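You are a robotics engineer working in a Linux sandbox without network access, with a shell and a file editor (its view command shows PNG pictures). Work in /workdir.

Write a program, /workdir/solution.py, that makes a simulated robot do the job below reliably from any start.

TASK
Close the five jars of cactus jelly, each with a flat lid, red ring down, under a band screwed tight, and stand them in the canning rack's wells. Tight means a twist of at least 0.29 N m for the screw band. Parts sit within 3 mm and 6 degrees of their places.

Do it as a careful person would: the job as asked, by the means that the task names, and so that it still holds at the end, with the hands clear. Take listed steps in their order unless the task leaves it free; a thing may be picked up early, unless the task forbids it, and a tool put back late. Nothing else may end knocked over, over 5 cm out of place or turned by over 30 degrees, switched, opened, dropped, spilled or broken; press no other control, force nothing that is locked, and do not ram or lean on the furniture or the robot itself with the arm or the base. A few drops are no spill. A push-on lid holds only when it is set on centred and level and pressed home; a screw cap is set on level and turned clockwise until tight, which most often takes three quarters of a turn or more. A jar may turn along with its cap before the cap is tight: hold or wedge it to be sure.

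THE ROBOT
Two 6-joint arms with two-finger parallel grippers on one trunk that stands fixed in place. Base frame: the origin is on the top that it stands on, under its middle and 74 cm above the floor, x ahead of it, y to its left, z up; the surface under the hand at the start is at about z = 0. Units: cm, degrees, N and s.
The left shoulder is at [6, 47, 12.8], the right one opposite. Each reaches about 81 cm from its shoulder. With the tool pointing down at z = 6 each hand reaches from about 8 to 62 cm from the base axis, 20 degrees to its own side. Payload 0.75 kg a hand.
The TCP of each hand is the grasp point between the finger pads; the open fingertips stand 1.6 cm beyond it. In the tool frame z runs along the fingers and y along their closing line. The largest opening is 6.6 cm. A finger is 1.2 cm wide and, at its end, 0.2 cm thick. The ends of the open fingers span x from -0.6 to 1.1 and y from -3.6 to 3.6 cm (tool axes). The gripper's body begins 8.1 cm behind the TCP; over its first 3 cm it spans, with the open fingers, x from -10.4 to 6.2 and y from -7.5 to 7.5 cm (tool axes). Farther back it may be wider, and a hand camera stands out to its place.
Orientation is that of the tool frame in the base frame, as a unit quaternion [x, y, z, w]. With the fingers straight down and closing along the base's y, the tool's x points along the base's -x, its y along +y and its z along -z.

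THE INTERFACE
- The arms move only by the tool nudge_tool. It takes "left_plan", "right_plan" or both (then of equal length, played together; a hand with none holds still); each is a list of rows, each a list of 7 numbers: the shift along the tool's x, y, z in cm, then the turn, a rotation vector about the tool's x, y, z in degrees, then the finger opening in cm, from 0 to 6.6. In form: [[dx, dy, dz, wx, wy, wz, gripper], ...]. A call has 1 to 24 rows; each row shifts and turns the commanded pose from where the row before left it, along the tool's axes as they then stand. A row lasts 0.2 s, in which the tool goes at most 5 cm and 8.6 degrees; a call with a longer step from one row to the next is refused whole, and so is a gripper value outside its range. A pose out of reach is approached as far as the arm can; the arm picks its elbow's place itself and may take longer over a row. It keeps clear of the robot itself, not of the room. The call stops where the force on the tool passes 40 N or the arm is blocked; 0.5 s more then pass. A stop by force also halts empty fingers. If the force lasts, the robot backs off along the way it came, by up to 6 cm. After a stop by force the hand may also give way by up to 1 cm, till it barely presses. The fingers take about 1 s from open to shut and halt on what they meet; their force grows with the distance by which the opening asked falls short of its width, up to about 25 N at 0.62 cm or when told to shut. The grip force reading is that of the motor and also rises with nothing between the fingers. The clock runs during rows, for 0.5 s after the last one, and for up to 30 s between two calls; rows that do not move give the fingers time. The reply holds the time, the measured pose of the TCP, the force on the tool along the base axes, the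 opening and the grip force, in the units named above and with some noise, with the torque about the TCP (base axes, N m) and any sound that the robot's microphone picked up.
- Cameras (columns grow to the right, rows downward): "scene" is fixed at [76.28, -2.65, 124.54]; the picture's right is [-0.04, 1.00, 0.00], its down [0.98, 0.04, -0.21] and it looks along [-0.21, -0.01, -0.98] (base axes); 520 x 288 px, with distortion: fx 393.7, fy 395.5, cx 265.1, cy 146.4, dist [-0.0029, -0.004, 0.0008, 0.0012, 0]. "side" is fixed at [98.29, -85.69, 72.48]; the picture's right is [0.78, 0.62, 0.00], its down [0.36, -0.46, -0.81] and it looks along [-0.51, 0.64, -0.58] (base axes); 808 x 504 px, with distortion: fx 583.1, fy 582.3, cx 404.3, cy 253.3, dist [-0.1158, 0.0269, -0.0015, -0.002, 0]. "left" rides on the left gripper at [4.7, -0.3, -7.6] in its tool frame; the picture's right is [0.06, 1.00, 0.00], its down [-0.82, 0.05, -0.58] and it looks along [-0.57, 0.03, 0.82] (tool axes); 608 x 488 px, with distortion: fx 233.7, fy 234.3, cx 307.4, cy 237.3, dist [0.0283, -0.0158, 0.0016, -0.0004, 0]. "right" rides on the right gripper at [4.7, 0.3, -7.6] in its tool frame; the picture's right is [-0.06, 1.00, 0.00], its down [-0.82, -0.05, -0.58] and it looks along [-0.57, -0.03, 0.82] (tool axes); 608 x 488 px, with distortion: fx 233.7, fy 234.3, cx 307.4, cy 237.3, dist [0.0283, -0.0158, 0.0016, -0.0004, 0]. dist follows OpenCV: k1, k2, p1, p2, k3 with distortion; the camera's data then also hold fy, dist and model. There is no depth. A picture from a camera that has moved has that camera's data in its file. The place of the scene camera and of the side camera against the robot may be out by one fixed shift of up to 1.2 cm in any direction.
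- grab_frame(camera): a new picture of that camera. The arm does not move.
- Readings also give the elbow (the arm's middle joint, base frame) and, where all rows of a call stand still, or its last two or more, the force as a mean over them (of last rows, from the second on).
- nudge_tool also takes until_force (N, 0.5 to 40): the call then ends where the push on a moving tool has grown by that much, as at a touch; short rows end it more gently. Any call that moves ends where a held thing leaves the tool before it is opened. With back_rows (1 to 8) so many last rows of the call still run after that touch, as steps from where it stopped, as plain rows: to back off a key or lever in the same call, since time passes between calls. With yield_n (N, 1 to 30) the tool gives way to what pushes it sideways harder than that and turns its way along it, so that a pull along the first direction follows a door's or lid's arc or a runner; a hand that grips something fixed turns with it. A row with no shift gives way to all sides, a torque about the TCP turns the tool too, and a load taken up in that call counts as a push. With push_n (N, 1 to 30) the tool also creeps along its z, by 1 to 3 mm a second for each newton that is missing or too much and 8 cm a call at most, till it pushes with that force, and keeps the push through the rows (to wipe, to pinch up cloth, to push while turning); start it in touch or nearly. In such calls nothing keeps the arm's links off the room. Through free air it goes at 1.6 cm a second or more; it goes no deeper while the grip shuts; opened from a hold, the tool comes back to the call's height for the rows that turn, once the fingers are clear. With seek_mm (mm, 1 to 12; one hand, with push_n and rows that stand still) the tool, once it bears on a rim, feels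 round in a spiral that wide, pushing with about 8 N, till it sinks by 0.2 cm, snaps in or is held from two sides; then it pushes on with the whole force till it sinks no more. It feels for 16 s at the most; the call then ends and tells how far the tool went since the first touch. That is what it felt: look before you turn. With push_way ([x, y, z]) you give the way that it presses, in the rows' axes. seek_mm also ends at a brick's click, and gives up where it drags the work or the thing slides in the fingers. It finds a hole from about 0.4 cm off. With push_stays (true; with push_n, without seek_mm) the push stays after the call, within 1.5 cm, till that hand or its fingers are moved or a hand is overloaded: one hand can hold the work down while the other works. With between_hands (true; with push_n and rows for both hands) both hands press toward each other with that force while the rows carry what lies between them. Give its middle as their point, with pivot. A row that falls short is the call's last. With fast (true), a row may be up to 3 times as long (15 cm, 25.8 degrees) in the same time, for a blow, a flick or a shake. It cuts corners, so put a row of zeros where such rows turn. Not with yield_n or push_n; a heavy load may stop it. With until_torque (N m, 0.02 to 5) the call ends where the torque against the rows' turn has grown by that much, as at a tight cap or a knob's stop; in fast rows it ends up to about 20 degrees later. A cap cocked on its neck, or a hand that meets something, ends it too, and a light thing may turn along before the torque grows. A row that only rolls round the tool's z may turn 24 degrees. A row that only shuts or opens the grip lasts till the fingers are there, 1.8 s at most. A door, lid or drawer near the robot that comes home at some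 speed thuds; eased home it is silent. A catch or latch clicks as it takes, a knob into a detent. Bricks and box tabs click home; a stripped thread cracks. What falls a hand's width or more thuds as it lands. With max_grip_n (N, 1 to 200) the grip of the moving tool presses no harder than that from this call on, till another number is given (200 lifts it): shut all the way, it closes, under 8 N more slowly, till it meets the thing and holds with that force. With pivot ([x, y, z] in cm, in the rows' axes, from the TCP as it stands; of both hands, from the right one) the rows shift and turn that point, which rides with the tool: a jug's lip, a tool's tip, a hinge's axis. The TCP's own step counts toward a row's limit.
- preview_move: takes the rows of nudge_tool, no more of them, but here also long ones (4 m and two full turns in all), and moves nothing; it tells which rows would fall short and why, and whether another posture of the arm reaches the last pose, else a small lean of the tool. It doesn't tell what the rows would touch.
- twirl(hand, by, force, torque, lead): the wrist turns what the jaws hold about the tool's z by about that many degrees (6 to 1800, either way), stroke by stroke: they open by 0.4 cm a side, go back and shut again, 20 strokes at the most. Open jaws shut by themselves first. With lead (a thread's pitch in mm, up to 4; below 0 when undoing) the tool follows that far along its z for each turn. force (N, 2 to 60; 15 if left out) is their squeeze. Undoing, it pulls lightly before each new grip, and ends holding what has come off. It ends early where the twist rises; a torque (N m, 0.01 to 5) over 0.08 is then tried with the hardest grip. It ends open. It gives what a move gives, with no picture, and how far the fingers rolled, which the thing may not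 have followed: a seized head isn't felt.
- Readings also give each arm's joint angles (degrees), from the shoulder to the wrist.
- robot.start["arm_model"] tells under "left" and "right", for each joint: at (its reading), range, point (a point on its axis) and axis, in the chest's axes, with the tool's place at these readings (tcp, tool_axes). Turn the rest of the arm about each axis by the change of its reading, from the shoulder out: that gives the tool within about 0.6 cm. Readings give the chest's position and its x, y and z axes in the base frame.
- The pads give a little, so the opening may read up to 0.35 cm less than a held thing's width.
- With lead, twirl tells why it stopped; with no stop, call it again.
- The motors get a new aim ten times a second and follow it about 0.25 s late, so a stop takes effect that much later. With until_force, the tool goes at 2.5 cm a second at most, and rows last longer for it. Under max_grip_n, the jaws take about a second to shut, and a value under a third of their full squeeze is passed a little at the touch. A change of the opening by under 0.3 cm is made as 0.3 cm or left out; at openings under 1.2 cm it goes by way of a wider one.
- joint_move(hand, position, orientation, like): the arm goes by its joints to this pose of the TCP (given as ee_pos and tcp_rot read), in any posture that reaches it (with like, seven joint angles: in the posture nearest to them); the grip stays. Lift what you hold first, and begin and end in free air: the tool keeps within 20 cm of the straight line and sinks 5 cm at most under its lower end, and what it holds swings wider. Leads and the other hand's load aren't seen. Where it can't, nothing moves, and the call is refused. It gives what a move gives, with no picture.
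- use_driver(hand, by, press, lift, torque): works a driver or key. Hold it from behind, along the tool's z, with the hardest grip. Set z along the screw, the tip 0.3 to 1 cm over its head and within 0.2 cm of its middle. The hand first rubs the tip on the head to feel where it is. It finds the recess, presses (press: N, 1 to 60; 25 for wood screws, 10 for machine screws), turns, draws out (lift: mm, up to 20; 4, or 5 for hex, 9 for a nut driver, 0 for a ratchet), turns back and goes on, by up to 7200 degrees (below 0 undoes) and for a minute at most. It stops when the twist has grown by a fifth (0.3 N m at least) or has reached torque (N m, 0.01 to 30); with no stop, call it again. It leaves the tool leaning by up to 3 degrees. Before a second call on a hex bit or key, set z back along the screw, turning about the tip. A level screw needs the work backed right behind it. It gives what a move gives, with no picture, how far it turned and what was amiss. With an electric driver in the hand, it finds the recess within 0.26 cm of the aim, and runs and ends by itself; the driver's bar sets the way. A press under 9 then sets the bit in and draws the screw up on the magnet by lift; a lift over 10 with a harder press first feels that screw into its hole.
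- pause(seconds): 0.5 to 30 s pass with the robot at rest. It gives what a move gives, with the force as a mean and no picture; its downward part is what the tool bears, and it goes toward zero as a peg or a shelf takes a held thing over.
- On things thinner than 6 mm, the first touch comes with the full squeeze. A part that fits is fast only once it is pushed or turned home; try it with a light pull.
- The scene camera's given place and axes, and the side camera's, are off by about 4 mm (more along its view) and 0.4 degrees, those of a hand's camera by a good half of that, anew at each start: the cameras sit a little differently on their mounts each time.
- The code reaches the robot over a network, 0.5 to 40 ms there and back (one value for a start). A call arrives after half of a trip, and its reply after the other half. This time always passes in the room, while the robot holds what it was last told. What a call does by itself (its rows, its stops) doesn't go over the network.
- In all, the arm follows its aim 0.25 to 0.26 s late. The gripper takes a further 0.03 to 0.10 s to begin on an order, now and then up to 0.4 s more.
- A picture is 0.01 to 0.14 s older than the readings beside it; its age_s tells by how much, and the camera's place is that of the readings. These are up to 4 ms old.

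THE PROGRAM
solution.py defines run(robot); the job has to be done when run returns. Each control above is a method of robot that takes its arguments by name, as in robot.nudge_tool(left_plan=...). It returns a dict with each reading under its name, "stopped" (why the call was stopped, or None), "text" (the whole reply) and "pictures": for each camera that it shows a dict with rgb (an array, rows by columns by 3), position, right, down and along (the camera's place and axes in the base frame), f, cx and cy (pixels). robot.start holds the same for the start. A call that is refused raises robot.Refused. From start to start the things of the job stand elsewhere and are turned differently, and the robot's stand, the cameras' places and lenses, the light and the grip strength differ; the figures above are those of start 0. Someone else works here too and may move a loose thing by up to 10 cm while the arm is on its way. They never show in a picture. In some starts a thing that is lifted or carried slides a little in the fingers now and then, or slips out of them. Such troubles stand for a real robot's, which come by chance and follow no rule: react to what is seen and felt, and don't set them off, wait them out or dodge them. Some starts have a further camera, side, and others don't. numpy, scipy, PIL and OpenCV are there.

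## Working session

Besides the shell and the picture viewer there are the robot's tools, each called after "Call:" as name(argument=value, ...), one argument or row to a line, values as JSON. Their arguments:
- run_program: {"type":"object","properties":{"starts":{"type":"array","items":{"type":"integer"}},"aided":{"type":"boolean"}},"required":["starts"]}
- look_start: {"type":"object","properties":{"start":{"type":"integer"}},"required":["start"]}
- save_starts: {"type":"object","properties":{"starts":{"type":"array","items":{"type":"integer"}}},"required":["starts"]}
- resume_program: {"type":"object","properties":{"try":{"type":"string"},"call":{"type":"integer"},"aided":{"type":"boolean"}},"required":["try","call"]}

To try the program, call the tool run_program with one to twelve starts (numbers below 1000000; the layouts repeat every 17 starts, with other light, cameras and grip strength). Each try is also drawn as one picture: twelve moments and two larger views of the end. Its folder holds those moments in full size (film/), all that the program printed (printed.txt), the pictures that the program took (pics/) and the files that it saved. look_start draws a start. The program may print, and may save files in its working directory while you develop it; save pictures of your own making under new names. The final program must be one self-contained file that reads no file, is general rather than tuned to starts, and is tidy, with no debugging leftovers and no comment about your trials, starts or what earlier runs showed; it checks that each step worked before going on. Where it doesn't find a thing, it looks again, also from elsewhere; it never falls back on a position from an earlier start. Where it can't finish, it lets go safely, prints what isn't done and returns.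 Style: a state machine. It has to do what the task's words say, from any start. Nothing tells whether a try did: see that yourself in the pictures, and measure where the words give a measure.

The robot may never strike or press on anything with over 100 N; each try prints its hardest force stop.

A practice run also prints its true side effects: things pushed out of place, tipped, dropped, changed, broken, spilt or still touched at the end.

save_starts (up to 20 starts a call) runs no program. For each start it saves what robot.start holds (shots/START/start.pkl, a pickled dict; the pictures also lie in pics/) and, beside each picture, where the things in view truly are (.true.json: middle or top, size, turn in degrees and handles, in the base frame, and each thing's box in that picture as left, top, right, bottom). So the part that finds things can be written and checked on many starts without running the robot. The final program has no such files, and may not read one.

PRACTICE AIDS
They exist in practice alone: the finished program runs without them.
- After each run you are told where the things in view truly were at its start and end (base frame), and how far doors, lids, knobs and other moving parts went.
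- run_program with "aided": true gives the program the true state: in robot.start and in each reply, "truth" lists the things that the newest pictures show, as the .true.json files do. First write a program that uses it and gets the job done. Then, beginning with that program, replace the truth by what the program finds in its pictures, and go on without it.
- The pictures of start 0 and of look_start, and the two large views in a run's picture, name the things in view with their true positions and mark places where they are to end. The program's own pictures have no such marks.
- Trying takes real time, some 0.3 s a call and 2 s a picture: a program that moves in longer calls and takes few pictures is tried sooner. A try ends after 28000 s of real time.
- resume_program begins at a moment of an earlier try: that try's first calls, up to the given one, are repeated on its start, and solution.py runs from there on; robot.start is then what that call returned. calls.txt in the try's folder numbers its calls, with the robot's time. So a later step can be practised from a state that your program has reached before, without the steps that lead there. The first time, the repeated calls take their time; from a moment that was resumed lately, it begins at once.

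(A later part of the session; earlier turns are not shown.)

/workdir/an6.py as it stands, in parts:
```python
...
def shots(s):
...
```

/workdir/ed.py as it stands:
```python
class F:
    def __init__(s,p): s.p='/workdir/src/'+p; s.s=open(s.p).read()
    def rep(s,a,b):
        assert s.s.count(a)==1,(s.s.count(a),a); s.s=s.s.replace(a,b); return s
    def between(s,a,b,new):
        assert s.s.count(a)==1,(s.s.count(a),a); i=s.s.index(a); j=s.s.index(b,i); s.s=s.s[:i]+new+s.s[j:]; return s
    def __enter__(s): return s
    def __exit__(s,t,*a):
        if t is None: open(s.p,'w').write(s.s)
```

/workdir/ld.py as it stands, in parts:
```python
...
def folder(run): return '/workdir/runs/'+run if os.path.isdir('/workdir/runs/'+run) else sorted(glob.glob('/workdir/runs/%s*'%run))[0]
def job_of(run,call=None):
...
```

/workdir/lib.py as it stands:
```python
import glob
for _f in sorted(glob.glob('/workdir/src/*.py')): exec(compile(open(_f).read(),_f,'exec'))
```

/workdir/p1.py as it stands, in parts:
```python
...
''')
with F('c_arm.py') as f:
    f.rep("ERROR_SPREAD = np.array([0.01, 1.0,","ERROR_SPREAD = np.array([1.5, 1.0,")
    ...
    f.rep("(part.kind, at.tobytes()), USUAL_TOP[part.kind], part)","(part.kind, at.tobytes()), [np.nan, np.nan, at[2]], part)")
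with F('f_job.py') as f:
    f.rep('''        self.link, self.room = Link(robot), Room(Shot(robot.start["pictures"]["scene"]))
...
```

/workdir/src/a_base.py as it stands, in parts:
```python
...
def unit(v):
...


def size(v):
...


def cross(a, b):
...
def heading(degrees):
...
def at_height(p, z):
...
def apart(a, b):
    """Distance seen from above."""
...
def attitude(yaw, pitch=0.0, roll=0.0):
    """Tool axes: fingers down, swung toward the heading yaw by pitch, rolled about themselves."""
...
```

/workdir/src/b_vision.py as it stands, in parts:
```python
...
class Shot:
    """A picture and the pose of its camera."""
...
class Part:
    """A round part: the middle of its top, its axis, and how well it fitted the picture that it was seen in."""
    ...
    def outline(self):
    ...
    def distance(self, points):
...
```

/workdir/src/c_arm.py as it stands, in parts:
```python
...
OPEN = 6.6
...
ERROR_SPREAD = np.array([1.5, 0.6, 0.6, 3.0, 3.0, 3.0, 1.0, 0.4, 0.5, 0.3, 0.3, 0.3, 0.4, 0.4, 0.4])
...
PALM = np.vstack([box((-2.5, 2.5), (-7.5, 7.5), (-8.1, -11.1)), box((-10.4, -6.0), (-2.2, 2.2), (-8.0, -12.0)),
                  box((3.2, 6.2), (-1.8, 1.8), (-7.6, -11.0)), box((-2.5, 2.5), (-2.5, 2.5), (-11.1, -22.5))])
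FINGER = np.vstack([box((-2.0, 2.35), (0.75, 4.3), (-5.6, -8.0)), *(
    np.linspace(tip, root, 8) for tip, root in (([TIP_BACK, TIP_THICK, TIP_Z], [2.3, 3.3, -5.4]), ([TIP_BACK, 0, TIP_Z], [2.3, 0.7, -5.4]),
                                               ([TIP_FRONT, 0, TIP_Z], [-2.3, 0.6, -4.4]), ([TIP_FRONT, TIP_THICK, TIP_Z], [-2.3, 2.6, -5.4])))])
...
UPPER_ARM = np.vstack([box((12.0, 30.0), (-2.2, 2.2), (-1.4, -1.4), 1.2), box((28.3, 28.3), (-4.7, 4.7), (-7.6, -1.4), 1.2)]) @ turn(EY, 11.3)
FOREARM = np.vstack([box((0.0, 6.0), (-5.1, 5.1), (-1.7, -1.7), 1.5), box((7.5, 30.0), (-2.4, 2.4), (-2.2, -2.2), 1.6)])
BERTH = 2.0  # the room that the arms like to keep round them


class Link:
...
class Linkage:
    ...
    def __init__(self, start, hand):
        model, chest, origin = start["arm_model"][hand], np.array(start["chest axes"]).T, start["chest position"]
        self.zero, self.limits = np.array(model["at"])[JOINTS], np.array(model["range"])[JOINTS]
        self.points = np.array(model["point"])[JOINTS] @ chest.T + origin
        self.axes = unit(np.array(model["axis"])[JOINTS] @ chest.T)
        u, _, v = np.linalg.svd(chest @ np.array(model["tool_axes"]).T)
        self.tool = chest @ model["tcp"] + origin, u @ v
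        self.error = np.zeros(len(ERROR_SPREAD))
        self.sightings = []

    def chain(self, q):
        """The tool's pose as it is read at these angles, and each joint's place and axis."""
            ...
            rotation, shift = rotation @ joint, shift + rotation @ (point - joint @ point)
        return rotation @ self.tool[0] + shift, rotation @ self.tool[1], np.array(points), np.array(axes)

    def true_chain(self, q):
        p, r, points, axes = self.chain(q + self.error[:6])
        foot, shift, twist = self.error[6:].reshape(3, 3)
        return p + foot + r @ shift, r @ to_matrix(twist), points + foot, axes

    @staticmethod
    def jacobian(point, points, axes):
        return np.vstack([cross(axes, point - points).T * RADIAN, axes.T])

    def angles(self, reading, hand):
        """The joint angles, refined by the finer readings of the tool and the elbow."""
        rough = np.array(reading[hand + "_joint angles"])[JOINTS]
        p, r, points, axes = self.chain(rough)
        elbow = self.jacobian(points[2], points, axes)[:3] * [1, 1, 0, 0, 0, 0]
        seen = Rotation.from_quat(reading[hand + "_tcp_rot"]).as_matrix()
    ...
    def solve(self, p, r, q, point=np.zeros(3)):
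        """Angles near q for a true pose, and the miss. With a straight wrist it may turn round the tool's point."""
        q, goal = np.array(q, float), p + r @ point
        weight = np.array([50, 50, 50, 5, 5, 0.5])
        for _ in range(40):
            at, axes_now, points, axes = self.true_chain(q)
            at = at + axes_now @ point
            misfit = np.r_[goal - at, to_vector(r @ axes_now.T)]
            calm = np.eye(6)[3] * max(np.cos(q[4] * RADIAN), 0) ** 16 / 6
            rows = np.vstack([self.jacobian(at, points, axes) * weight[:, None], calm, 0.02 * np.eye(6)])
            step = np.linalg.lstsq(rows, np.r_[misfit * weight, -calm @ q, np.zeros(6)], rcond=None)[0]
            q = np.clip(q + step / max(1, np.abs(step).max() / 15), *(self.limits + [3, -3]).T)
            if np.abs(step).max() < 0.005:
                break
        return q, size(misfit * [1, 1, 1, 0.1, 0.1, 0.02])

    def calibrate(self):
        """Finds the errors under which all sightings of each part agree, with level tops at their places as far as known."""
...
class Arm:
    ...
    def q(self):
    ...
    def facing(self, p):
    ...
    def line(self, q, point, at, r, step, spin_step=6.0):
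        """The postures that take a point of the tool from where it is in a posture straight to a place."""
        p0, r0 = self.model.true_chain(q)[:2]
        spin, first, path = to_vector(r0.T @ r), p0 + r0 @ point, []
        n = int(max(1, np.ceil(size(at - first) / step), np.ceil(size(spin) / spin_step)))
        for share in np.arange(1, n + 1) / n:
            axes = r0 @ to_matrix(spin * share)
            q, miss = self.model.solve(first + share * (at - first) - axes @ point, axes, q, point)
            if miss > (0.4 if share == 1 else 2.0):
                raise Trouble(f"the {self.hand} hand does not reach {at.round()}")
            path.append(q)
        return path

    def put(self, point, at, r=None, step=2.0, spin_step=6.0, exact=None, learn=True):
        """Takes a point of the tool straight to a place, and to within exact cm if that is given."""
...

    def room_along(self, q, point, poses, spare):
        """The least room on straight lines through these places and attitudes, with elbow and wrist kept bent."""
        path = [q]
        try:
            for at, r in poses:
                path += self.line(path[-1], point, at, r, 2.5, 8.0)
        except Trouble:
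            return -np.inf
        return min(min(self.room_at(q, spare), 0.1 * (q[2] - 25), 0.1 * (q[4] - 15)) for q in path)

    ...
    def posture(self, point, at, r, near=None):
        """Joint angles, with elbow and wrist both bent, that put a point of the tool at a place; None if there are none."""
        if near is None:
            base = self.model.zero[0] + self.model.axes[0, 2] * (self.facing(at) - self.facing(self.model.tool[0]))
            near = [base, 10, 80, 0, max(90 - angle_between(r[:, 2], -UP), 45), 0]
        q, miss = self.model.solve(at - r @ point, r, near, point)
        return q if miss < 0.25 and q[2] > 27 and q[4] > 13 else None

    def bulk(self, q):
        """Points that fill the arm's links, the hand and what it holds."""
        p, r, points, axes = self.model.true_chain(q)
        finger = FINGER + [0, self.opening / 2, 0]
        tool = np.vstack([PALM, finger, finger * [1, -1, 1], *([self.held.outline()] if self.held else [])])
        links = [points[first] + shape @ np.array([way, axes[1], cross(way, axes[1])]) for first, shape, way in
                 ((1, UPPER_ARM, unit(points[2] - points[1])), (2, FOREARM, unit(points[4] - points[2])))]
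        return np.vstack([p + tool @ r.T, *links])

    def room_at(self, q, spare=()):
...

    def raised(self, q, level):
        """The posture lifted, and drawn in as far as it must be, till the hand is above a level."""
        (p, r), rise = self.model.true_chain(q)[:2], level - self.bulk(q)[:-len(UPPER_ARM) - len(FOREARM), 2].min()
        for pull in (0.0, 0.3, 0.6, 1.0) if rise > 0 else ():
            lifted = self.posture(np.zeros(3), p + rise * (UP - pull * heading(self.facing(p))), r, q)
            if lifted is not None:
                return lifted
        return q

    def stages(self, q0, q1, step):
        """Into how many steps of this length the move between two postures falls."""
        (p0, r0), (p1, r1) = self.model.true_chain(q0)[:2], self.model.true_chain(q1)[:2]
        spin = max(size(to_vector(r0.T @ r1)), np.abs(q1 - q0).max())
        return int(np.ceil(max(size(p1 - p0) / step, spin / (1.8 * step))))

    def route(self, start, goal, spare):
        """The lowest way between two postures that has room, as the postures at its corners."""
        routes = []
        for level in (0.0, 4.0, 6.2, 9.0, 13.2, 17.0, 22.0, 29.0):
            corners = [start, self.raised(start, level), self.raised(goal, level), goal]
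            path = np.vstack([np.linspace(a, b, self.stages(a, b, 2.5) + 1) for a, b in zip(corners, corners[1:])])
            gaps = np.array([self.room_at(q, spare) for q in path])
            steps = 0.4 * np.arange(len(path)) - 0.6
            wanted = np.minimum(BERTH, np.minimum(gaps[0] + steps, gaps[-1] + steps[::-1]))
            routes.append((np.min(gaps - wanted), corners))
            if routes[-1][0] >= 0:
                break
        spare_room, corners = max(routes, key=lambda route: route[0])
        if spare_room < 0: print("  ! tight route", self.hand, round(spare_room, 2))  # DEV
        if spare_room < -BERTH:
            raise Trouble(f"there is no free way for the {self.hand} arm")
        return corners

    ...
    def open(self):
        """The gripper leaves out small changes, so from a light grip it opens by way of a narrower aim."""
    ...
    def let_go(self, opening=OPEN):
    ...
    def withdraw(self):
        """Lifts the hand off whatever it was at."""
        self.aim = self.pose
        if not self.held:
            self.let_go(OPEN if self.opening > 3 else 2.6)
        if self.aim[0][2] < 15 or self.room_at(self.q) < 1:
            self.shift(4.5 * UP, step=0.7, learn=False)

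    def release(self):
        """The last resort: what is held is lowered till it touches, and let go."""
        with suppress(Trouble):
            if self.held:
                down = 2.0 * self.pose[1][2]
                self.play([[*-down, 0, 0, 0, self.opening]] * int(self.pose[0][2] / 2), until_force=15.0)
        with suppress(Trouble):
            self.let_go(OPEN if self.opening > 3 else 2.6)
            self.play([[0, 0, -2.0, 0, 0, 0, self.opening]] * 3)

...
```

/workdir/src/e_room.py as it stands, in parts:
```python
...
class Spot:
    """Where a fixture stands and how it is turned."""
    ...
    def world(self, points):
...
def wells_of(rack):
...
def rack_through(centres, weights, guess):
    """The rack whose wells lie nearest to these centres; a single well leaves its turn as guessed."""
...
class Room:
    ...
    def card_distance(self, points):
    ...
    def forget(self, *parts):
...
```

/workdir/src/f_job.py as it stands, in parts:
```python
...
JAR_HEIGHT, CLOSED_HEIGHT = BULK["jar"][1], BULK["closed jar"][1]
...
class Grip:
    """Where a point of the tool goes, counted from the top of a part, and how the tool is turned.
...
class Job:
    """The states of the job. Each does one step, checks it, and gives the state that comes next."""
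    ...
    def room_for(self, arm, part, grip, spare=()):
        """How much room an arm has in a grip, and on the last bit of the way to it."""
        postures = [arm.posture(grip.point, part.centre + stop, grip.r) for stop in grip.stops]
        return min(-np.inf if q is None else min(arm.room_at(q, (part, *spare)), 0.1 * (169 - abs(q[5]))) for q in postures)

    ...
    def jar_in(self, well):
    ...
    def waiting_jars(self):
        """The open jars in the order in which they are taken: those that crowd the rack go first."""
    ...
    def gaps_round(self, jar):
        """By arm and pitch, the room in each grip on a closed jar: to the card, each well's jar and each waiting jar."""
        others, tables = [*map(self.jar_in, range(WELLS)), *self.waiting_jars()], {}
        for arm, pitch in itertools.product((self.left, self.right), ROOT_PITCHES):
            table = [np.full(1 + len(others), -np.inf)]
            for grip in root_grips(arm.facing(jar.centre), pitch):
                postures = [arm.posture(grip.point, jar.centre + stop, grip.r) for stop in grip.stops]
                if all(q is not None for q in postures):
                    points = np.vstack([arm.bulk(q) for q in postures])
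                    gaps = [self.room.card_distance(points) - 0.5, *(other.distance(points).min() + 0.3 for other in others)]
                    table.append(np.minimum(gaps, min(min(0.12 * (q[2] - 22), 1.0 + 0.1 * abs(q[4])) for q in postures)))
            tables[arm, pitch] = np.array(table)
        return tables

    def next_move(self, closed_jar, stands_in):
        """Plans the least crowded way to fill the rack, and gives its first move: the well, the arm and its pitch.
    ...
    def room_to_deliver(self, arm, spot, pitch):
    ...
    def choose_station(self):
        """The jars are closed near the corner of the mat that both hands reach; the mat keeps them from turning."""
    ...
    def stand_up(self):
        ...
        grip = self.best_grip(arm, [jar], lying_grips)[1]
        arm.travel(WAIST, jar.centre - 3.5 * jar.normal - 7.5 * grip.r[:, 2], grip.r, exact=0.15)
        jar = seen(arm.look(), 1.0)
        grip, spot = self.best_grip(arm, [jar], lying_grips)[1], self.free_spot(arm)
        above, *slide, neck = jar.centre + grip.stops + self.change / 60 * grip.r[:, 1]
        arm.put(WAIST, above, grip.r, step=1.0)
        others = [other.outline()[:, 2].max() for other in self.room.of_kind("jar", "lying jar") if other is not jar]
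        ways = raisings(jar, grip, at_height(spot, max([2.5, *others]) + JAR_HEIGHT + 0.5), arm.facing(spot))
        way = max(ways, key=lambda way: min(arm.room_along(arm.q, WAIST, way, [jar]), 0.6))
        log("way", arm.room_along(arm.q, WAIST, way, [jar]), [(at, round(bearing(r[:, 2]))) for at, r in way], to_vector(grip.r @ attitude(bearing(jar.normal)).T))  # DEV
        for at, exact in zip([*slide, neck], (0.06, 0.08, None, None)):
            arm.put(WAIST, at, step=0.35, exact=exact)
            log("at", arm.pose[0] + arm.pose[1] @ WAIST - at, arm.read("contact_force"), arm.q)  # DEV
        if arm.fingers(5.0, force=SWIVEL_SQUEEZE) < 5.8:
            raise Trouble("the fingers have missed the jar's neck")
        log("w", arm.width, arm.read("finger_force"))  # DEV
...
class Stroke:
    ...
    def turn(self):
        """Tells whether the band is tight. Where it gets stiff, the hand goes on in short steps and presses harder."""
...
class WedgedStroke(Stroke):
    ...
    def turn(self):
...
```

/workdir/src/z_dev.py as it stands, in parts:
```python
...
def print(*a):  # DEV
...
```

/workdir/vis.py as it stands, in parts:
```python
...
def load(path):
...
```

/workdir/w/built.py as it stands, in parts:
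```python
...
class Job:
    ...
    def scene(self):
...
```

```bash
cd /workdir && cat > p2.py <<'E'
from ed import F
with F('c_arm.py') as f:
    f.rep('''BERTH = 2.0  # the room that the arms like to keep round them
''','''BERTH = 2.0  # the room that the arms like to keep round them
SLACK = 1.1  # what is kept of an arm's reach, since a straight elbow is hard to steer
''')
    f.rep('''        self.error = np.zeros(len(ERROR_SPREAD))
''','''        self.lengths = size(self.points[2] - self.points[1]), size(self.points[4] - self.points[2])
        self.error = np.zeros(len(ERROR_SPREAD))
''')
    f.rep('''    @staticmethod
    def jacobian(''','''    def slack(self, points):
        """How much farther the wrist could go, counted from the true shoulder or from that of the readings."""
        return sum(self.lengths) - max(size(points[4] - shoulder) for shoulder in (self.points[1], points[1]))

    def elbow(self, wrist):
        """Where the elbow truly is: the readings may be shifted, but the shoulder stays where it is built."""
        (upper, fore), span = self.lengths, wrist - self.points[1]
        rise = np.arccos(np.clip((upper ** 2 + span @ span - fore ** 2) / (2 * upper * size(span)), -1, 1))
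        return self.points[1] + upper * turn(unit(cross(span, UP)), rise / RADIAN) @ unit(span)

    @staticmethod
    def jacobian(''')
    f.rep('''        """Angles near q for a true pose, and the miss. With a straight wrist it may turn round the tool's point."""''',
          '''        """Angles near q for a true pose, and the miss. Where wrist or elbow get straight, it turns round the tool's point."""''')
    f.rep("weight = np.array([50, 50, 50, 5, 5, 0.5])","weight = np.array([120, 120, 120, 5, 5, 0.5])")
    f.rep('''            rows = np.vstack([self.jacobian(at, points, axes) * weight[:, None], calm, 0.02 * np.eye(6)])
            step = np.linalg.lstsq(rows, np.r_[misfit * weight, -calm @ q, np.zeros(6)], rcond=None)[0]
''','''            strain = 45 * max(SLACK - self.slack(points), 0)
            stretch = 45 * (strain > 0) * unit(points[4] - points[1]) @ self.jacobian(points[4], points, axes)[:3]
            rows = np.vstack([self.jacobian(at, points, axes) * weight[:, None], calm, stretch, 0.02 * np.eye(6)])
            step = np.linalg.lstsq(rows, np.r_[misfit * weight, -calm @ q, -strain, np.zeros(6)], rcond=None)[0]
''')
    f.rep("if miss > (0.4 if share == 1 else 2.0):","if miss > (1.2 if share == 1 else 2.0):")
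    f.rep("return min(min(self.room_at(q, spare), 0.1 * (q[2] - 25), 0.1 * (q[4] - 15)) for q in path)","return min(min(self.room_at(q, spare), self.ease(q)) for q in path)")
    f.rep("return q if miss < 0.25 and q[2] > 27 and q[4] > 13 else None",'''return q if miss < 0.25 and q[2] > 15 and q[4] > 13 else None

    def ease(self, q):
        """How far a posture is from a straight elbow, a straight wrist and the end of the roll, on the scale of room."""
        return min(self.model.slack(self.model.true_chain(q)[2]) - 0.9, 0.15 * (q[4] - 10), 0.1 * (169 - abs(q[5])))''')
    f.between('''        p, r, points, axes = self.model.true_chain(q)
        finger = FINGER''','''        return np.vstack([p + tool''','''        p, r, points, axes = self.model.true_chain(q)
        finger, elbow = FINGER + [0, self.opening / 2, 0], self.model.elbow(points[4])
        tool = np.vstack([PALM, finger, finger * [1, -1, 1], *([self.held.outline()] if self.held else [])])
        links = [start + shape @ np.array([unit(end - start), axes[1], cross(unit(end - start), axes[1])])
                 for start, end, shape in ((self.shoulder, elbow, UPPER_ARM), (elbow, points[4], FOREARM))]
''')
    f.between('''    def raised(self, q, level):''','''    def stages''','''    def raised(self, q, level):
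        """The posture lifted till the hand is above a level, and drawn in as far as keeps the elbow bent and off the card."""
        (p, r), rise = self.model.true_chain(q)[:2], level - self.bulk(q)[:-len(UPPER_ARM) - len(FOREARM), 2].min()
        wanted, options = min(self.room.card_distance(self.bulk(q)) - 0.1, BERTH), [(-np.inf, q)]
        for pull in (0.0, 0.3, 0.6, 1.0) if rise > 0 else ():
            lifted = self.posture(np.zeros(3), p + rise * (UP - pull * heading(self.facing(p))), r, q)
            if lifted is not None:
                options.append((min(self.room.card_distance(self.bulk(lifted)), wanted), lifted))
                if options[-1][0] == wanted:
                    break
        return max(options, key=lambda option: option[0])[1]

''')
    f.rep("steps = 0.4 * np.arange(len(path)) - 0.6","steps = 0.3 * np.arange(len(path)) - 0.3")
    f.between('''        self.aim = self.pose
        if not self.held:
            self.let_go''','''    def release''','''        p, r = self.aim = self.pose
        if not self.held:
            self.let_go(OPEN if self.opening > 3 else 2.6)
        if p[2] < 15 or self.room_at(self.q) < 1:
            ways = [[(p + r @ WAIST + 4.5 * UP, turn(r[:, 1], -more) @ r)] for more in (0, 5, 10)]
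            way = max(ways, key=lambda way: min(self.room_along(self.q, WAIST, way, [self.room.rack, *self.room.parts], 1), 0.8))
            with suppress(Trouble):
                self.put(WAIST, *way[0], step=0.7, learn=False)

''')
    f.rep('''    def room_along(self, q, point, poses, spare):
        """The least room on straight lines through these places and attitudes, with elbow and wrist kept bent."""
        path = [q]
''','''    def room_along(self, point, poses, spare):
        """The least room and ease on straight lines from here through these places and attitudes."""
        path = [self.q]
''')
    f.rep("self.ease(q)) for q in path)","self.ease(q)) for q in path[1:])")
    f.rep("self.room_along(self.q, WAIST, way, [self.room.rack, *self.room.parts], 1)","self.room_along(WAIST, way, [self.room.rack, *self.room.parts])")
with F('f_job.py') as f:
    f.rep("min(arm.room_along(arm.q, WAIST, way, [jar]), 0.6)","min(arm.room_along(WAIST, way, [jar]), 0.6)")
    f.rep('log("way", arm.room_along(arm.q, WAIST','log("way", arm.room_along(WAIST')
    f.rep("0.1 * (169 - abs(q[5]))) for q in postures)","arm.ease(q)) for q in postures)")
    f.rep("min(min(0.12 * (q[2] - 22), 1.0 + 0.1 * abs(q[4])) for q in postures)","min(map(arm.ease, postures))")
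E
python p2.py; cat > t76.py <<'E'
from ld import *
import sys,lib
class R: pass
def layout(n,foot=0.0):
    s=pickle.load(open('shots/%d/start.pkl'%n,'rb')); robot=R(); robot.start=s
    job=Job(robot); room=job.room
    tr=json.load(open(glob.glob('shots/%d/pics/*scene*.true.json'%n)[0])); tr=tr['things'] if isinstance(tr,dict) else tr
    t=[t for t in tr if 'rack' in t['name']][0]
    room.rack=Spot(*t['centre'][:2],t['yaw']+18)
    for t in tr:
        k={'jelly jar':'jar','flat lid':'lid','screw band':'band'}.get(t['name'])
        if k and t['tilt']<20: room.parts.append(Part(k,at_height(t['centre'],t['foot_top_z'][1])))
    for a in job.arms: a.model.error[6]=foot; a.model.error[4]=foot/0.36
    return job
if __name__=='__main__':
  lib.log=lambda *a: print('   ',*a)
  lib.ROOT_PITCHES=eval(sys.argv[1])
  for n in map(int,sys.argv[3:]):
    job=layout(n,float(sys.argv[2])); job.choose_station(); arm=job.right
    print('L%d'%n,'dist %.1f'%apart(job.station,arm.shoulder),{p:round(float(job.room_to_deliver(arm,job.station,p)),2) for p in (40,45,50,55,60)})
    job.room.forget(job.waiting_jars()[0])
    job.next_move(Part('closed jar',job.station+CLOSED_HEIGHT*UP),None)
E
(OMP_NUM_THREADS=1 python -u t76.py "(32,44,54,62,70)" 0 0 1 2 3 4 5 6 7 8 > w/o1.txt 2>&1 &  OMP_NUM_THREADS=1 python -u t76.py "(32,44,54,62,70)" 0 9 10 11 12 13 14 15 16 > w/o2.txt 2>&1; wait); cat w/o1.txt w/o2.txt | grep -v station | tr -d "'" | sed 's/, /,/g'
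```

```text
L0 dist 69.6 {40: -inf,45: 1.02,50: 2.25,55: 2.77,60: 2.59}
    plan [(0.30,3,r,62),(0.17,1,l,32),(0.18,2,r,32),(0.33,4,l,44),(0.19,0,l,32),(0.36,1,l,32)]
L1 dist 66.8 {40: -0.12,45: 0.38,50: 0.87,55: 1.15,60: 0.82}
    plan [(0.25,1,l,70),(0.17,3,r,32),(0.25,1,l,70),(0.39,4,r,44),(0.25,1,l,70),(0.18,2,r,32),(0.30,1,l,54),(0.57,0,l,44)]
L2 dist 67.7 {40: 1.28,45: 2.86,50: 3.32,55: 2.91,60: 2.32}
    plan [(0.29,4,r,70),(0.44,3,r,54),(0.37,2,r,54),(0.42,1,r,70),(0.59,0,l,54)]
L3 dist 70.0 {40: -inf,45: 0.08,50: 1.11,55: 1.71,60: 1.98}
    plan [(0.19,2,l,32),(0.29,0,r,70),(0.19,2,l,32),(0.27,4,r,44),(0.19,2,l,32),(0.19,3,r,32),(0.20,2,l,32),(0.39,1,l,32)]
L4 dist 66.0 {40: 1.11,45: 1.74,50: 2.13,55: 1.8,60: 1.79}
    plan [(0.19,0,l,32),(0.20,3,r,44),(0.22,1,l,54),(0.18,2,r,32),(0.43,4,l,70),(0.22,0,l,32),(0.55,1,l,44)]
L5 dist 68.3 {40: -0.38,45: 0.03,50: 0.55,55: 0.96,60: 0.81}
    plan [(0.20,0,l,44),(0.19,3,r,32),(0.20,0,l,44),(0.20,2,r,32),(0.20,0,l,44),(0.33,4,r,44),(0.32,1,l,54),(0.58,0,l,44)]
L6 dist 67.4 {40: 0.17,45: 1.18,50: 1.9,55: 2.12,60: 2.28}
    plan [(0.20,4,l,44),(0.20,2,r,44),(0.20,4,l,44),(0.20,1,r,32),(0.27,0,l,62),(0.30,3,l,70),(0.57,4,l,32)]
L7 dist 66.2 {40: 1.12,45: 1.99,50: 2.34,55: 2.63,60: 2.17}
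    plan [(0.21,0,l,44),(0.17,3,r,32),(0.21,0,l,44),(0.18,2,r,32),(0.21,0,l,44),(0.29,4,r,44),(0.31,1,l,54),(0.57,0,l,44)]
L8 dist 66.9 {40: 0.4,45: 1.28,50: 1.71,55: 2.02,60: 2.06}
    plan [(0.26,1,l,62),(0.38,4,r,70),(0.26,1,l,62),(0.41,3,r,44),(0.26,1,l,62),(0.18,2,r,32),(0.33,1,l,54),(0.56,0,l,62)]
L9 dist 70.2 {40: -inf,45: -0.43,50: 0.4,55: 0.88,60: 1.17}
    plan [(0.21,4,l,44),(0.17,1,l,32),(0.28,3,r,32),(0.17,1,l,32),(0.18,2,r,32),(0.19,0,l,32),(0.35,1,l,32)]
L10 dist 68.2 {40: -0.26,45: 0.25,50: 0.58,55: 0.97,60: 0.38}
    plan [(0.23,3,l,54),(0.27,1,r,62),(0.23,3,l,54),(0.24,0,r,44),(0.23,3,l,54),(0.44,4,r,44),(0.37,2,l,62),(0.58,3,l,44)]
L11 dist 66.2 {40: 0.99,45: 1.77,50: 2.16,55: 2.24,60: 2.18}
    plan [(0.36,4,r,70),(0.64,3,r,62),(0.36,1,r,70),(0.18,2,r,32),(0.53,1,r,70),(0.58,0,l,54)]
L12 dist 66.8 {40: 2.16,45: 3.5,50: 3.56,55: 2.74,60: 2.22}
    plan [(0.24,4,r,54),(0.42,3,r,54),(0.30,2,r,54),(0.27,0,l,44),(0.59,1,l,44)]
L13 dist 65.6 {40: 1.97,45: 2.89,50: 3.01,55: 2.54,60: 2.14}
    plan [(0.25,4,l,70),(0.37,3,r,70),(0.65,2,r,54),(0.44,0,r,54),(0.19,1,r,32),(0.43,4,l,62),(0.79,0,r,54)]
L14 dist 66.2 {40: 0.8,45: 1.56,50: 2.0,55: 0.97,60: 0.96}
    plan [(0.25,1,l,70),(0.34,3,r,70),(0.25,1,l,70),(2.71,4,r,62),(0.25,1,l,70),(0.18,2,r,32),(0.29,1,l,54),(0.57,0,l,44)]
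L15 dist 68.9 {40: 0.2,45: 1.73,50: 2.96,55: 3.16,60: 2.47}
    plan [(0.26,3,r,62),(0.38,2,r,62),(0.42,4,l,54),(0.18,0,l,32),(0.32,1,l,32)]
L16 dist 64.7 {40: 2.85,45: 3.48,50: 3.12,55: 2.42,60: 2.09}
    plan [(0.24,3,r,54),(0.32,2,r,54),(0.38,4,r,44),(0.31,0,l,54),(0.58,1,r,44)]
```

```bash
cd /workdir && cat > t77.py <<'E'
from t76 import *
for n in map(int,sys.argv[2:]):
    job=layout(n,float(sys.argv[1])); room=job.room; job.choose_station()
    print('L',n,'card',room.card.origin,room.card.yaw,'rack',room.rack.origin,'station',job.station)
    for w in range(5):
        jar=job.jar_in(w)
        for arm in job.arms:
            if apart(jar.centre,arm.shoulder)<60: continue
            line='w%d %s %.1f '%(w,arm.hand[0],apart(jar.centre,arm.shoulder))
            for pitch in (44,54,62,70,78):
                best=None
                for off in (0,10,-10,20,-20,30,-30):
                    g=Grip(ROOT, -BAND_GRIP * UP, attitude(arm.facing(jar.centre) + off, pitch), ((0.0, 0.0), (0.0, 4.6)))
                    qs=[arm.posture(g.point,jar.centre+s,g.r) for s in g.stops]
                    if all(q is not None for q in qs):
                        c=min(room.card_distance(arm.bulk(q)) for q in qs); sl=min(arm.model.slack(arm.model.true_chain(q)[2]) for q in qs); q4=min(q[4] for q in qs)
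                        sc=min(c-0.5,min(map(arm.ease,qs)))
                        if best is None or sc>best[0]: best=(sc,c,sl,q4,off)
                line+=' | %d: '%pitch+('-' if best is None else 'c%.1f s%.1f q%d o%d'%best[1:])
            print(line)
E
OMP_NUM_THREADS=1 python -u t77.py 0 14 13 11 | grep -v "^0 station"
```

```text
L 14 card [ 31.2 -16.2   0. ] 1.375 rack [52.3 -9.3  0. ] station [41.62  8.76  1.  ]
w0 l 65.2  | 44: c15.0 s3.7 q32 o0 | 54: c14.4 s4.3 q37 o-30 | 62: c9.2 s5.8 q34 o30 | 70: c7.8 s7.1 q35 o30 | 78: c6.1 s8.1 q38 o30
w0 r 63.2  | 44: c0.4 s5.7 q28 o0 | 54: c1.2 s8.0 q14 o10 | 62: c0.9 s9.0 q22 o20 | 70: c0.6 s9.0 q35 o-30 | 78: c0.4 s10.0 q39 o-30
w1 l 67.9  | 44: c9.4 s1.1 q40 o0 | 54: c7.7 s3.4 q24 o10 | 62: c9.2 s3.2 q36 o-30 | 70: c9.0 s4.5 q35 o-30 | 78: c8.9 s5.4 q37 o-30
w2 l 77.7  | 44: - | 54: - | 62: - | 70: - | 78: -
w3 l 81.0  | 44: - | 54: - | 62: - | 70: - | 78: -
w3 r 62.4  | 44: c1.2 s4.9 q42 o30 | 54: c1.6 s7.1 q34 o30 | 62: c1.9 s8.6 q33 o30 | 70: c2.1 s9.9 q35 o30 | 78: c2.1 s10.9 q39 o30
w4 l 73.9  | 44: - | 54: - | 62: - | 70: - | 78: -
w4 r 68.0  | 44: c-0.3 s1.1 q40 o0 | 54: c-0.3 s3.5 q21 o0 | 62: c-0.1 s4.3 q24 o20 | 70: c-0.4 s4.3 q35 o30 | 78: c-0.4 s5.3 q37 o-30
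L 13 card [ 29.5  -11.15   0.  ] -2.0 rack [57.1 -9.4  0. ] station [40.27  8.91  1.  ]
w0 l 72.9  | 44: - | 54: - | 62: - | 70: c8.2 s1.1 q26 o-20 | 78: c8.9 s0.6 q34 o-30
w1 l 82.4  | 44: - | 54: - | 62: - | 70: - | 78: -
w2 l 83.5  | 44: - | 54: - | 62: - | 70: - | 78: -
w2 r 68.5  | 44: - | 54: c5.8 s3.0 q23 o0 | 62: c4.5 s3.8 q25 o-20 | 70: c7.6 s3.8 q35 o30 | 78: c7.7 s4.8 q37 o30
w3 l 75.0  | 44: - | 54: - | 62: - | 70: - | 78: -
w3 r 71.5  | 44: - | 54: - | 62: c3.1 s1.9 q16 o0 | 70: c4.4 s2.3 q24 o20 | 78: c4.8 s1.9 q36 o30
w4 l 67.8  | 44: c10.8 s1.2 q40 o0 | 54: c10.6 s3.5 q24 o10 | 62: c14.7 s3.3 q36 o-30 | 70: c15.2 s4.5 q35 o-30 | 78: c6.3 s5.5 q37 o30
w4 r 64.2  | 44: c3.9 s4.0 q37 o20 | 54: c4.6 s5.3 q36 o30 | 62: c5.0 s6.8 q34 o30 | 70: c5.2 s8.1 q35 o30 | 78: c5.2 s9.1 q38 o30
L 11 card [32.55  0.35  0.  ] -0.125 rack [ 53.7 -10.9   0. ] station [41.26  8.97  1.  ]
w0 l 67.5  | 44: c1.9 s1.5 q39 o0 | 54: c4.2 s3.1 q31 o-20 | 62: c5.3 s3.6 q36 o-30 | 70: c5.7 s4.8 q35 o-30 | 78: c5.9 s5.8 q37 o-30
w0 r 63.4  | 44: c7.0 s4.7 q36 o20 | 54: c8.3 s6.0 q35 o30 | 62: c8.7 s7.5 q33 o30 | 70: c9.0 s8.8 q35 o30 | 78: c9.0 s9.8 q39 o30
w1 l 69.7  | 44: - | 54: c-0.3 s1.1 q36 o-20 | 62: c0.6 s1.5 q39 o-30 | 70: c1.0 s2.7 q35 o-30 | 78: c1.2 s3.7 q37 o-30
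w2 l 79.4  | 44: - | 54: - | 62: - | 70: - | 78: -
w3 l 83.2  | 44: - | 54: - | 62: - | 70: - | 78: -
w3 r 62.4  | 44: c9.5 s4.9 q42 o-30 | 54: c14.9 s7.1 q34 o30 | 62: c15.3 s8.6 q33 o30 | 70: c15.6 s9.9 q35 o30 | 78: c7.3 s10.9 q39 o-30
w4 l 76.4  | 44: - | 54: - | 62: - | 70: - | 78: -
w4 r 68.2  | 44: c7.2 s1.1 q41 o0 | 54: c8.9 s3.2 q25 o10 | 62: c10.2 s4.2 q25 o20 | 70: c3.9 s4.2 q35 o-30 | 78: c11.4 s5.2 q37 o30
```

```bash
cd /workdir && grep -n "Trouble: stopped.*\(force\|blocked\)" runs/086_start*/log.txt | cut -c1-120; cat > t78.py <<'E'
from ld import *
import lib,sys
def pic(f):
    j=json.load(open(f[:-4]+'.json')); j['rgb']=cv2.imread(f)[...,::-1]; return j
def recal(n):
    run='086_start%d'%n; calls=sorted(int(f.split('_')[-1][:-4]) for f in glob.glob(folder(run)+'/state_*.pkl'))
    job=job_of(run,calls[1]); room=job.room
    room.fit(Shot(pic(sorted(glob.glob('runs/%s/pics/*scene.png'%run))[-1])),[a.shoulder for a in job.arms])
    for arm in job.arms:
        m=arm.model; m.lengths=size(m.points[2]-m.points[1]),size(m.points[4]-m.points[2]); old=m.sightings; m.sightings=[]
        W={}
        for q,key,h,eye,c,nr in old:
            if key[0]=='well': p,r=m.true_chain(np.array(q))[:2]; W[key[1]]=p+r@c
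        rk=rack_through(W,np.ones(len(W)),Spot(*room.rack.origin[:2],0))
        m.sightings=[(q,key,wells_of(rk)[key[1]]-rk.origin+room.rack.origin if key[0]=='well' else [np.nan,np.nan,h],eye,c,nr) for q,key,h,eye,c,nr in old]
        m.calibrate()
    return run,calls,job
if __name__=='__main__':
  for n in map(int,sys.argv[1:]):
    run,calls,job=recal(n); room=job.room
    stops=[int(l.split()[0]) for l in open(folder(run)+'/log.txt') if 'Trouble: stopped' in l and ('force' in l or 'blocked' in l)]
    for c in stops:
        rd=job_of(run,c).link.reading
        for arm in job.arms:
            q=arm.model.angles(rd,arm.hand); B=arm.bulk(q); d=np.array([room.card_distance(b[None]) for b in B]); k=d.argmin()
            if d[k]<2: print(n,'stop',c,arm.hand,'gap %.2f'%d[k],'index',k-len(B),B[k],'F',rd[arm.hand+'_contact_force'],q)
    gaps=[]
    for s in pickle.load(open(folder(run)+'/shots.pkl','rb')):
        arm=getattr(job,s[1]); gaps.append((round(float(room.card_distance(arm.bulk(s[5]))),2),s[0],s[1][0]))
    print(n,'least at shots',sorted(gaps)[:4])
print(len(UPPER_ARM),len(FOREARM))
E
OMP_NUM_THREADS=1 python -u t78.py 0 1 2 3 4 5 7 8 9 13 15 16
```

```text
runs/086_start0/log.txt:117:231 Trouble: stopped in row 1 (left hand): the force on the tool passed its limit at 44 N (t
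runs/086_start13/log.txt:439:873 Trouble: stopped in row 4 (right hand): the force on the tool passed its limit at 40 N 
runs/086_start13/log.txt:442:874 Trouble: stopped in row 8 (right hand): the force on the tool passed its limit at 40 N 
runs/086_start2/log.txt:438:830 Trouble: stopped in row 6 (right hand): the force on the tool passed its limit at 40 N (
runs/086_start3/log.txt:486:937 Trouble: stopped in row 1 (left hand): the arm was blocked
0 least at shots [(2.23, 615, 'r'), (2.36, 1013, 'r'), (2.45, 828, 'r'), (2.53, 393, 'r')]
1 least at shots [(0.6, 830, 'r'), (1.4, 334, 'r'), (1.49, 108, 'r'), (1.67, 572, 'r')]
2 least at shots [(2.53, 166, 'l'), (2.68, 329, 'r'), (2.88, 57, 'l'), (2.93, 119, 'r')]
3 least at shots [(0.92, 770, 'r'), (1.2, 103, 'r'), (1.69, 907, 'l'), (2.09, 301, 'r')]
4 least at shots [(2.04, 897, 'l'), (2.14, 100, 'r'), (2.33, 901, 'l'), (2.38, 524, 'r')]
5 least at shots [(1.64, 97, 'r'), (1.81, 976, 'r'), (1.96, 777, 'r'), (2.02, 801, 'r')]
7 least at shots [(0.97, 519, 'r'), (1.12, 287, 'r'), (1.13, 739, 'r'), (1.43, 996, 'r')]
8 least at shots [(2.72, 961, 'r'), (2.77, 515, 'r'), (2.78, 302, 'r'), (3.15, 106, 'r')]
9 least at shots [(-0.02, 297, 'r'), (0.26, 505, 'r'), (0.87, 107, 'r'), (2.61, 145, 'l')]
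13 least at shots [(1.81, 609, 'r'), (2.01, 130, 'r'), (2.2, 337, 'r'), (2.26, 635, 'r')]
15 least at shots [(1.13, 1267, 'l'), (1.14, 1391, 'l'), (1.23, 1577, 'l'), (1.24, 313, 'l')]
16 least at shots [(1.52, 271, 'l'), (1.54, 396, 'l'), (1.63, 158, 'l'), (1.86, 791, 'l')]
143 104
```

```bash
cd /workdir && sed -n 432,440p runs/086_start2/log.txt | cut -c1-420; sed -n 433,443p runs/086_start13/log.txt | cut -c1-420; grep -E "^ *(829|830) " runs/086_start2/calls.txt | cut -c1-300
```

```text
816 closed [-0.11 -0.36 -0.39] q 0.68 0.84
819 closed [ 0.06  0.02 -0.03] q 0.68 0.71
827 at [0.03 0.03 0.16] [1.3 2.7 2.6]
829 == stow t 1257 real 1867
829   ! little room right 0.84
830   ! stop 830 ['right_ee_pos: [47.18, 13.24, 11.95]', 'right_contact_force: [-1.4, -1.8, -2.6]', 'right_gripper_width: 6.19', 'right_elbow: [21.5, -24.01, 25.6]', "right joints allow a turn about the tool's z of: [170.0, -170.0]", 'stopped in row 6 (right hand): the force on the tool passed its limit at 40 N (the readings are from after the stop); the commanded pose is now the measured one'] 9
830 Trouble: stopped in row 6 (right hand): the force on the tool passed its limit at 40 N (the readings are from after the stop)
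830 == regroup t 1258 real 1870
831 == bring_jar t 1261 real 1874
856 closed [-0.17 -0.02 -0.2 ] q 0.84 0.89
859 closed [ 0.02  0.09 -0.04] q 0.80 0.71
868 at [ 0.08 -0.01 -0.13] [0.7 1.1 3.7]
870 == stow t 1349 real 2135
870   ! little room right 0.54
873   ! stop 873 ['right_ee_pos: [62.97, 1.08, 11.55]', 'right_contact_force: [-11.5, -7.5, -4.0]', 'right_gripper_width: 6.18', 'right_elbow: [29.38, -30.1, 22.78]', "right joints allow a turn about the tool's z of: [210.0, -140.0]", 'stopped in row 4 (right hand): the force on the tool passed its limit at 40 N (the readings are from after the stop); the commanded pose is now the measured one'] 5
873 Trouble: stopped in row 4 (right hand): the force on the tool passed its limit at 40 N (the readings are from after the stop)
873 == regroup t 1355 real 2147
874   ! stop 874 ['right_ee_pos: [62.42, 0.32, 13.19]', 'right_contact_force: [-6.1, -3.1, -5.3]', 'right_gripper_width: 6.18', 'right_elbow: [29.48, -30.01, 22.41]', "right joints allow a turn about the tool's z of: [200.0, -140.0]", 'stopped in row 8 (right hand): the force on the tool passed its limit at 40 N (the readings are from after the stop); the commanded pose is now the measured one'] 8
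874 Trouble: stopped in row 8 (right hand): the force on the tool passed its limit at 40 N (the readings are from after the stop)
874 == regroup t 1358 real 2152
829 1256.7 s nudge_tool
830 1258.5 s nudge_tool
```

```bash
cd /workdir && cat > t79.py <<'E'
from t78 import *
for n,c in ((13,873),(13,874),(2,830)):
    run,calls,job=recal(n); room=job.room; oldjob=job_of(run,c); rd=oldjob.link.reading; arm=job.right; m=arm.model
    q=m.angles(rd,'right'); p,r,pts,ax=m.true_chain(q); rp=m.chain(q)[2]
    print(n,c,'q',q,'err',m.error[:9],'card',room.card.origin,room.card.yaw,'old',oldjob.room.card.origin,'slack',m.slack(pts))
    corner=room.card.world(np.array([-CARD_SIZE[0],-CARD_SIZE[1]/2,0])@turn(EY,90-CARD_LEAN).T); print(' corner',corner,'elbow read',rp[2],'B',m.elbow(pts[4]),'wrist',pts[4],'tcp',p)
    for name,(s,e,w) in dict(A=(pts[1],pts[2],pts[4]),B=(m.points[1],m.elbow(pts[4]),pts[4]),C=(rp[1],rp[2],rp[4])).items():
        L=[a + shape @ np.array([unit(b-a), ax[1], cross(unit(b-a), ax[1])]) for a,b,shape in ((s,e,UPPER_ARM),(e,w,FOREARM))]
        print('  ',name,[round(float(room.card_distance(l)),2) for l in L])
    arm.held=oldjob.right.held; B=arm.bulk(q)
    print('  parts',[(x.kind,x.centre,round(float(x.distance(B).min()),2),x.distance(B).argmin()) for x in oldjob.room.parts if x.distance(B).min()<3],len(PALM),len(B))
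E
sed -i 's/^print(len(UPPER_ARM).*//' t78.py; OMP_NUM_THREADS=1 python -u t79.py; ls runs/086_start13/film runs/086_start13/pics | tail -22 | tr '\n' ' '
```

```text
13 873 q [ 35.93  59.66  30.05  25.55  39.68 -33.7 ] err [-0.66  0.29  0.    1.9   4.6  -1.81  1.76  0.17  0.28] card [ 29.75 -11.25   0.  ] -2.0 old [ 27.64 -11.45   0.  ] slack -0.7516439930178009
 corner [ 14.75 -31.74  26.84] elbow read [ 29.4  -30.04  22.83] B [ 30.88 -29.94  17.87] wrist [ 55.9  -12.8   22.96] tcp [63.94  0.7  10.52]
   A [4.12, 9.29]
   B [2.76, 6.64]
   C [3.24, 7.47]
  parts [('closed jar', array([ 63.01, -12.07,  10.82]), 0.54, np.int64(108))] 171 598
13 874 q [ 35.89  60.45  23.16  20.43  49.   -26.73] err [-0.66  0.29  0.    1.9   4.6  -1.81  1.76  0.17  0.28] card [ 29.75 -11.25   0.  ] -2.0 old [ 27.64 -11.45   0.  ] slack -1.2393174920177117
 corner [ 14.75 -31.74  26.84] elbow read [ 29.52 -29.98  22.43] B [ 30.68 -30.1   19.21] wrist [ 55.89 -12.84  25.75] tcp [63.35 -0.16 12.15]
   A [4.06, 9.34]
   B [3.03, 7.16]
   C [3.17, 7.52]
  parts [('closed jar', array([ 63.01, -12.07,  10.82]), 0.92, np.int64(337))] 171 598
2 830 q [55.98 53.97 37.5  -2.01 38.81 -1.22] err [-0.69 -0.14  0.07  1.78 -0.38  1.58  0.11 -0.11  0.11] card [30.25 -5.5   0.  ] -9.625 old [29.55 -4.82  0.  ] slack 1.592220873270783
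 corner [ 12.67 -23.82  26.84] elbow read [ 21.51 -23.99  25.61] B [ 21.81 -24.27  25.73] wrist [38.95  0.34 25.06] tcp [47.67 12.94 12.2 ]
   A [2.6, 2.7]
   B [2.51, 2.61]
   C [2.16, 2.25]
  parts [] 171 598
851_left.json 851_left.png 875_left.json 875_left.png 877_left.json 877_left.png 879_left.json 879_left.png 881_left.json 881_left.png 884_left.json 884_left.png 888_left.json 888_left.png 911_left.json 911_left.png 914_right.json 914_right.png 916_right.json 916_right.png 919_right.json 919_right.png 
```

```bash
cd /workdir && cat > t80.py <<'E'
from t76 import *
job=layout(14,0.0); room=job.room; jar=job.jar_in(4)
arm=job.left
for pitch in (66,70,74,78,82):
    line='%d'%pitch
    for off in (0,6,10,14,18):
        g=Grip(ROOT, -BAND_GRIP * UP, attitude(arm.facing(jar.centre) + off, pitch), ((0.0, 0.0), (0.0, 4.6)))
        out=[]
        for s in g.stops:
            q,miss=arm.model.solve(jar.centre+s-g.r@ROOT,g.r,np.array([-45,50,40,30*np.sign(off),15,-30*np.sign(off)]),ROOT)
            out.append('m%.2f s%.1f q%d'%(miss,arm.model.slack(arm.model.true_chain(q)[2]),q[4]))
        line+=' | '+' '.join(out)
    print(line)
arm=job.right
for pitch in (50,54,58,62,66):
  line='%d'%pitch
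  for off in (0,10,20,30,40):
    r=attitude(arm.facing(jar.centre)+off,pitch); line+=' |'
    for dz in (-1.7,-0.7,2.9):
        q=arm.posture(ROOT,jar.centre+dz*UP,r)
        if q is None: line+=' -'; continue
        B=arm.bulk(q); d=np.array([room.card_distance(b[None]) for b in B]); k=d.argmin(); line+=' %.1f(%d)'%(d[k],k-len(B)+247)
  print(line)
print(B[k],room.card.world(np.array([-CARD_SIZE[0],-CARD_SIZE[1]/2,0])@turn(EY,90-CARD_LEAN).T),UPPER_ARM[k-len(B)+247]@turn(EY,-11.3))
E
OMP_NUM_THREADS=1 python -u t80.py
```

```text
66 | m0.24 s1.0 q16 m0.63 s0.9 q18 | m0.21 s1.0 q16 m0.67 s0.9 q18 | m0.31 s1.0 q-16 m0.96 s0.9 q-19 | m0.32 s1.0 q-18 m0.48 s0.9 q-19 | m0.36 s1.0 q-16 m0.65 s0.9 q-20
70 | m0.00 s1.5 q10 m0.03 s1.1 q16 | m0.08 s1.5 q11 m0.08 s1.1 q17 | m0.12 s1.5 q11 m0.11 s1.0 q-18 | m0.11 s1.1 q-19 m0.17 s1.0 q-18 | m0.34 s1.2 q-20 m0.60 s0.7 q-26
74 | m0.00 s2.0 q3 m0.00 s1.7 q9 | m0.12 s2.0 q3 m0.09 s1.6 q9 | m0.19 s2.0 q3 m0.15 s1.6 q10 | m0.01 s1.5 q-18 m0.01 s1.1 q-20 | m0.01 s1.1 q-23 m0.08 s1.1 q-21
78 | m0.00 s2.5 q-3 m0.00 s2.2 q2 | m0.12 s2.5 q-3 m0.12 s2.2 q2 | m0.20 s2.5 q-3 m0.20 s2.2 q2 | m0.28 s2.5 q-3 m0.01 s1.6 q-17 | m0.03 s1.7 q-20 m0.01 s1.2 q-22
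82 | m0.00 s2.8 q-9 m0.00 s2.6 q-3 | m0.10 s2.8 q-9 m0.12 s2.6 q-4 | m0.16 s2.8 q-9 m0.19 s2.6 q-4 | m0.22 s2.8 q-10 m0.27 s2.6 q-4 | m0.04 s2.0 q-21 m0.03 s1.8 q-20
50 | -0.3(32) -0.3(32) -0.3(38) | -0.5(39) -0.5(39) -0.5(39) | -0.4(33) -0.4(33) -0.4(33) | -0.4(33) -0.4(33) -0.4(33) | -0.4(33) - -
54 | -0.3(38) -0.3(38) -0.3(38) | -0.5(39) -0.5(39) -0.5(39) | -0.4(33) -0.4(33) -0.2(33) | -0.3(33) -0.3(33) -0.2(33) | -0.3(34) -0.3(34) -
58 | -0.3(38) -0.3(38) -0.4(38) | -0.5(39) -0.5(39) -0.5(39) | -0.3(33) -0.2(33) -0.1(39) | -0.3(34) -0.3(34) -0.2(34) | -0.5(34) -0.5(34) -0.5(34)
62 | - - -0.2(38) | - - -0.2(39) | -0.1(33) -0.0(33) -0.1(39) | -0.3(34) -0.3(34) -0.3(34) | -0.4(34) -0.4(34) -0.4(34)
66 | - - - | - - - | 0.0(34) 0.0(39) -0.1(39) | -0.4(34) -0.4(34) -0.3(34) | -0.3(34) -0.3(34) -0.3(34)
[ 19.22 -36.95  22.75] [ 17.44 -37.54  26.84] [19.2  2.2 -1.4]
```

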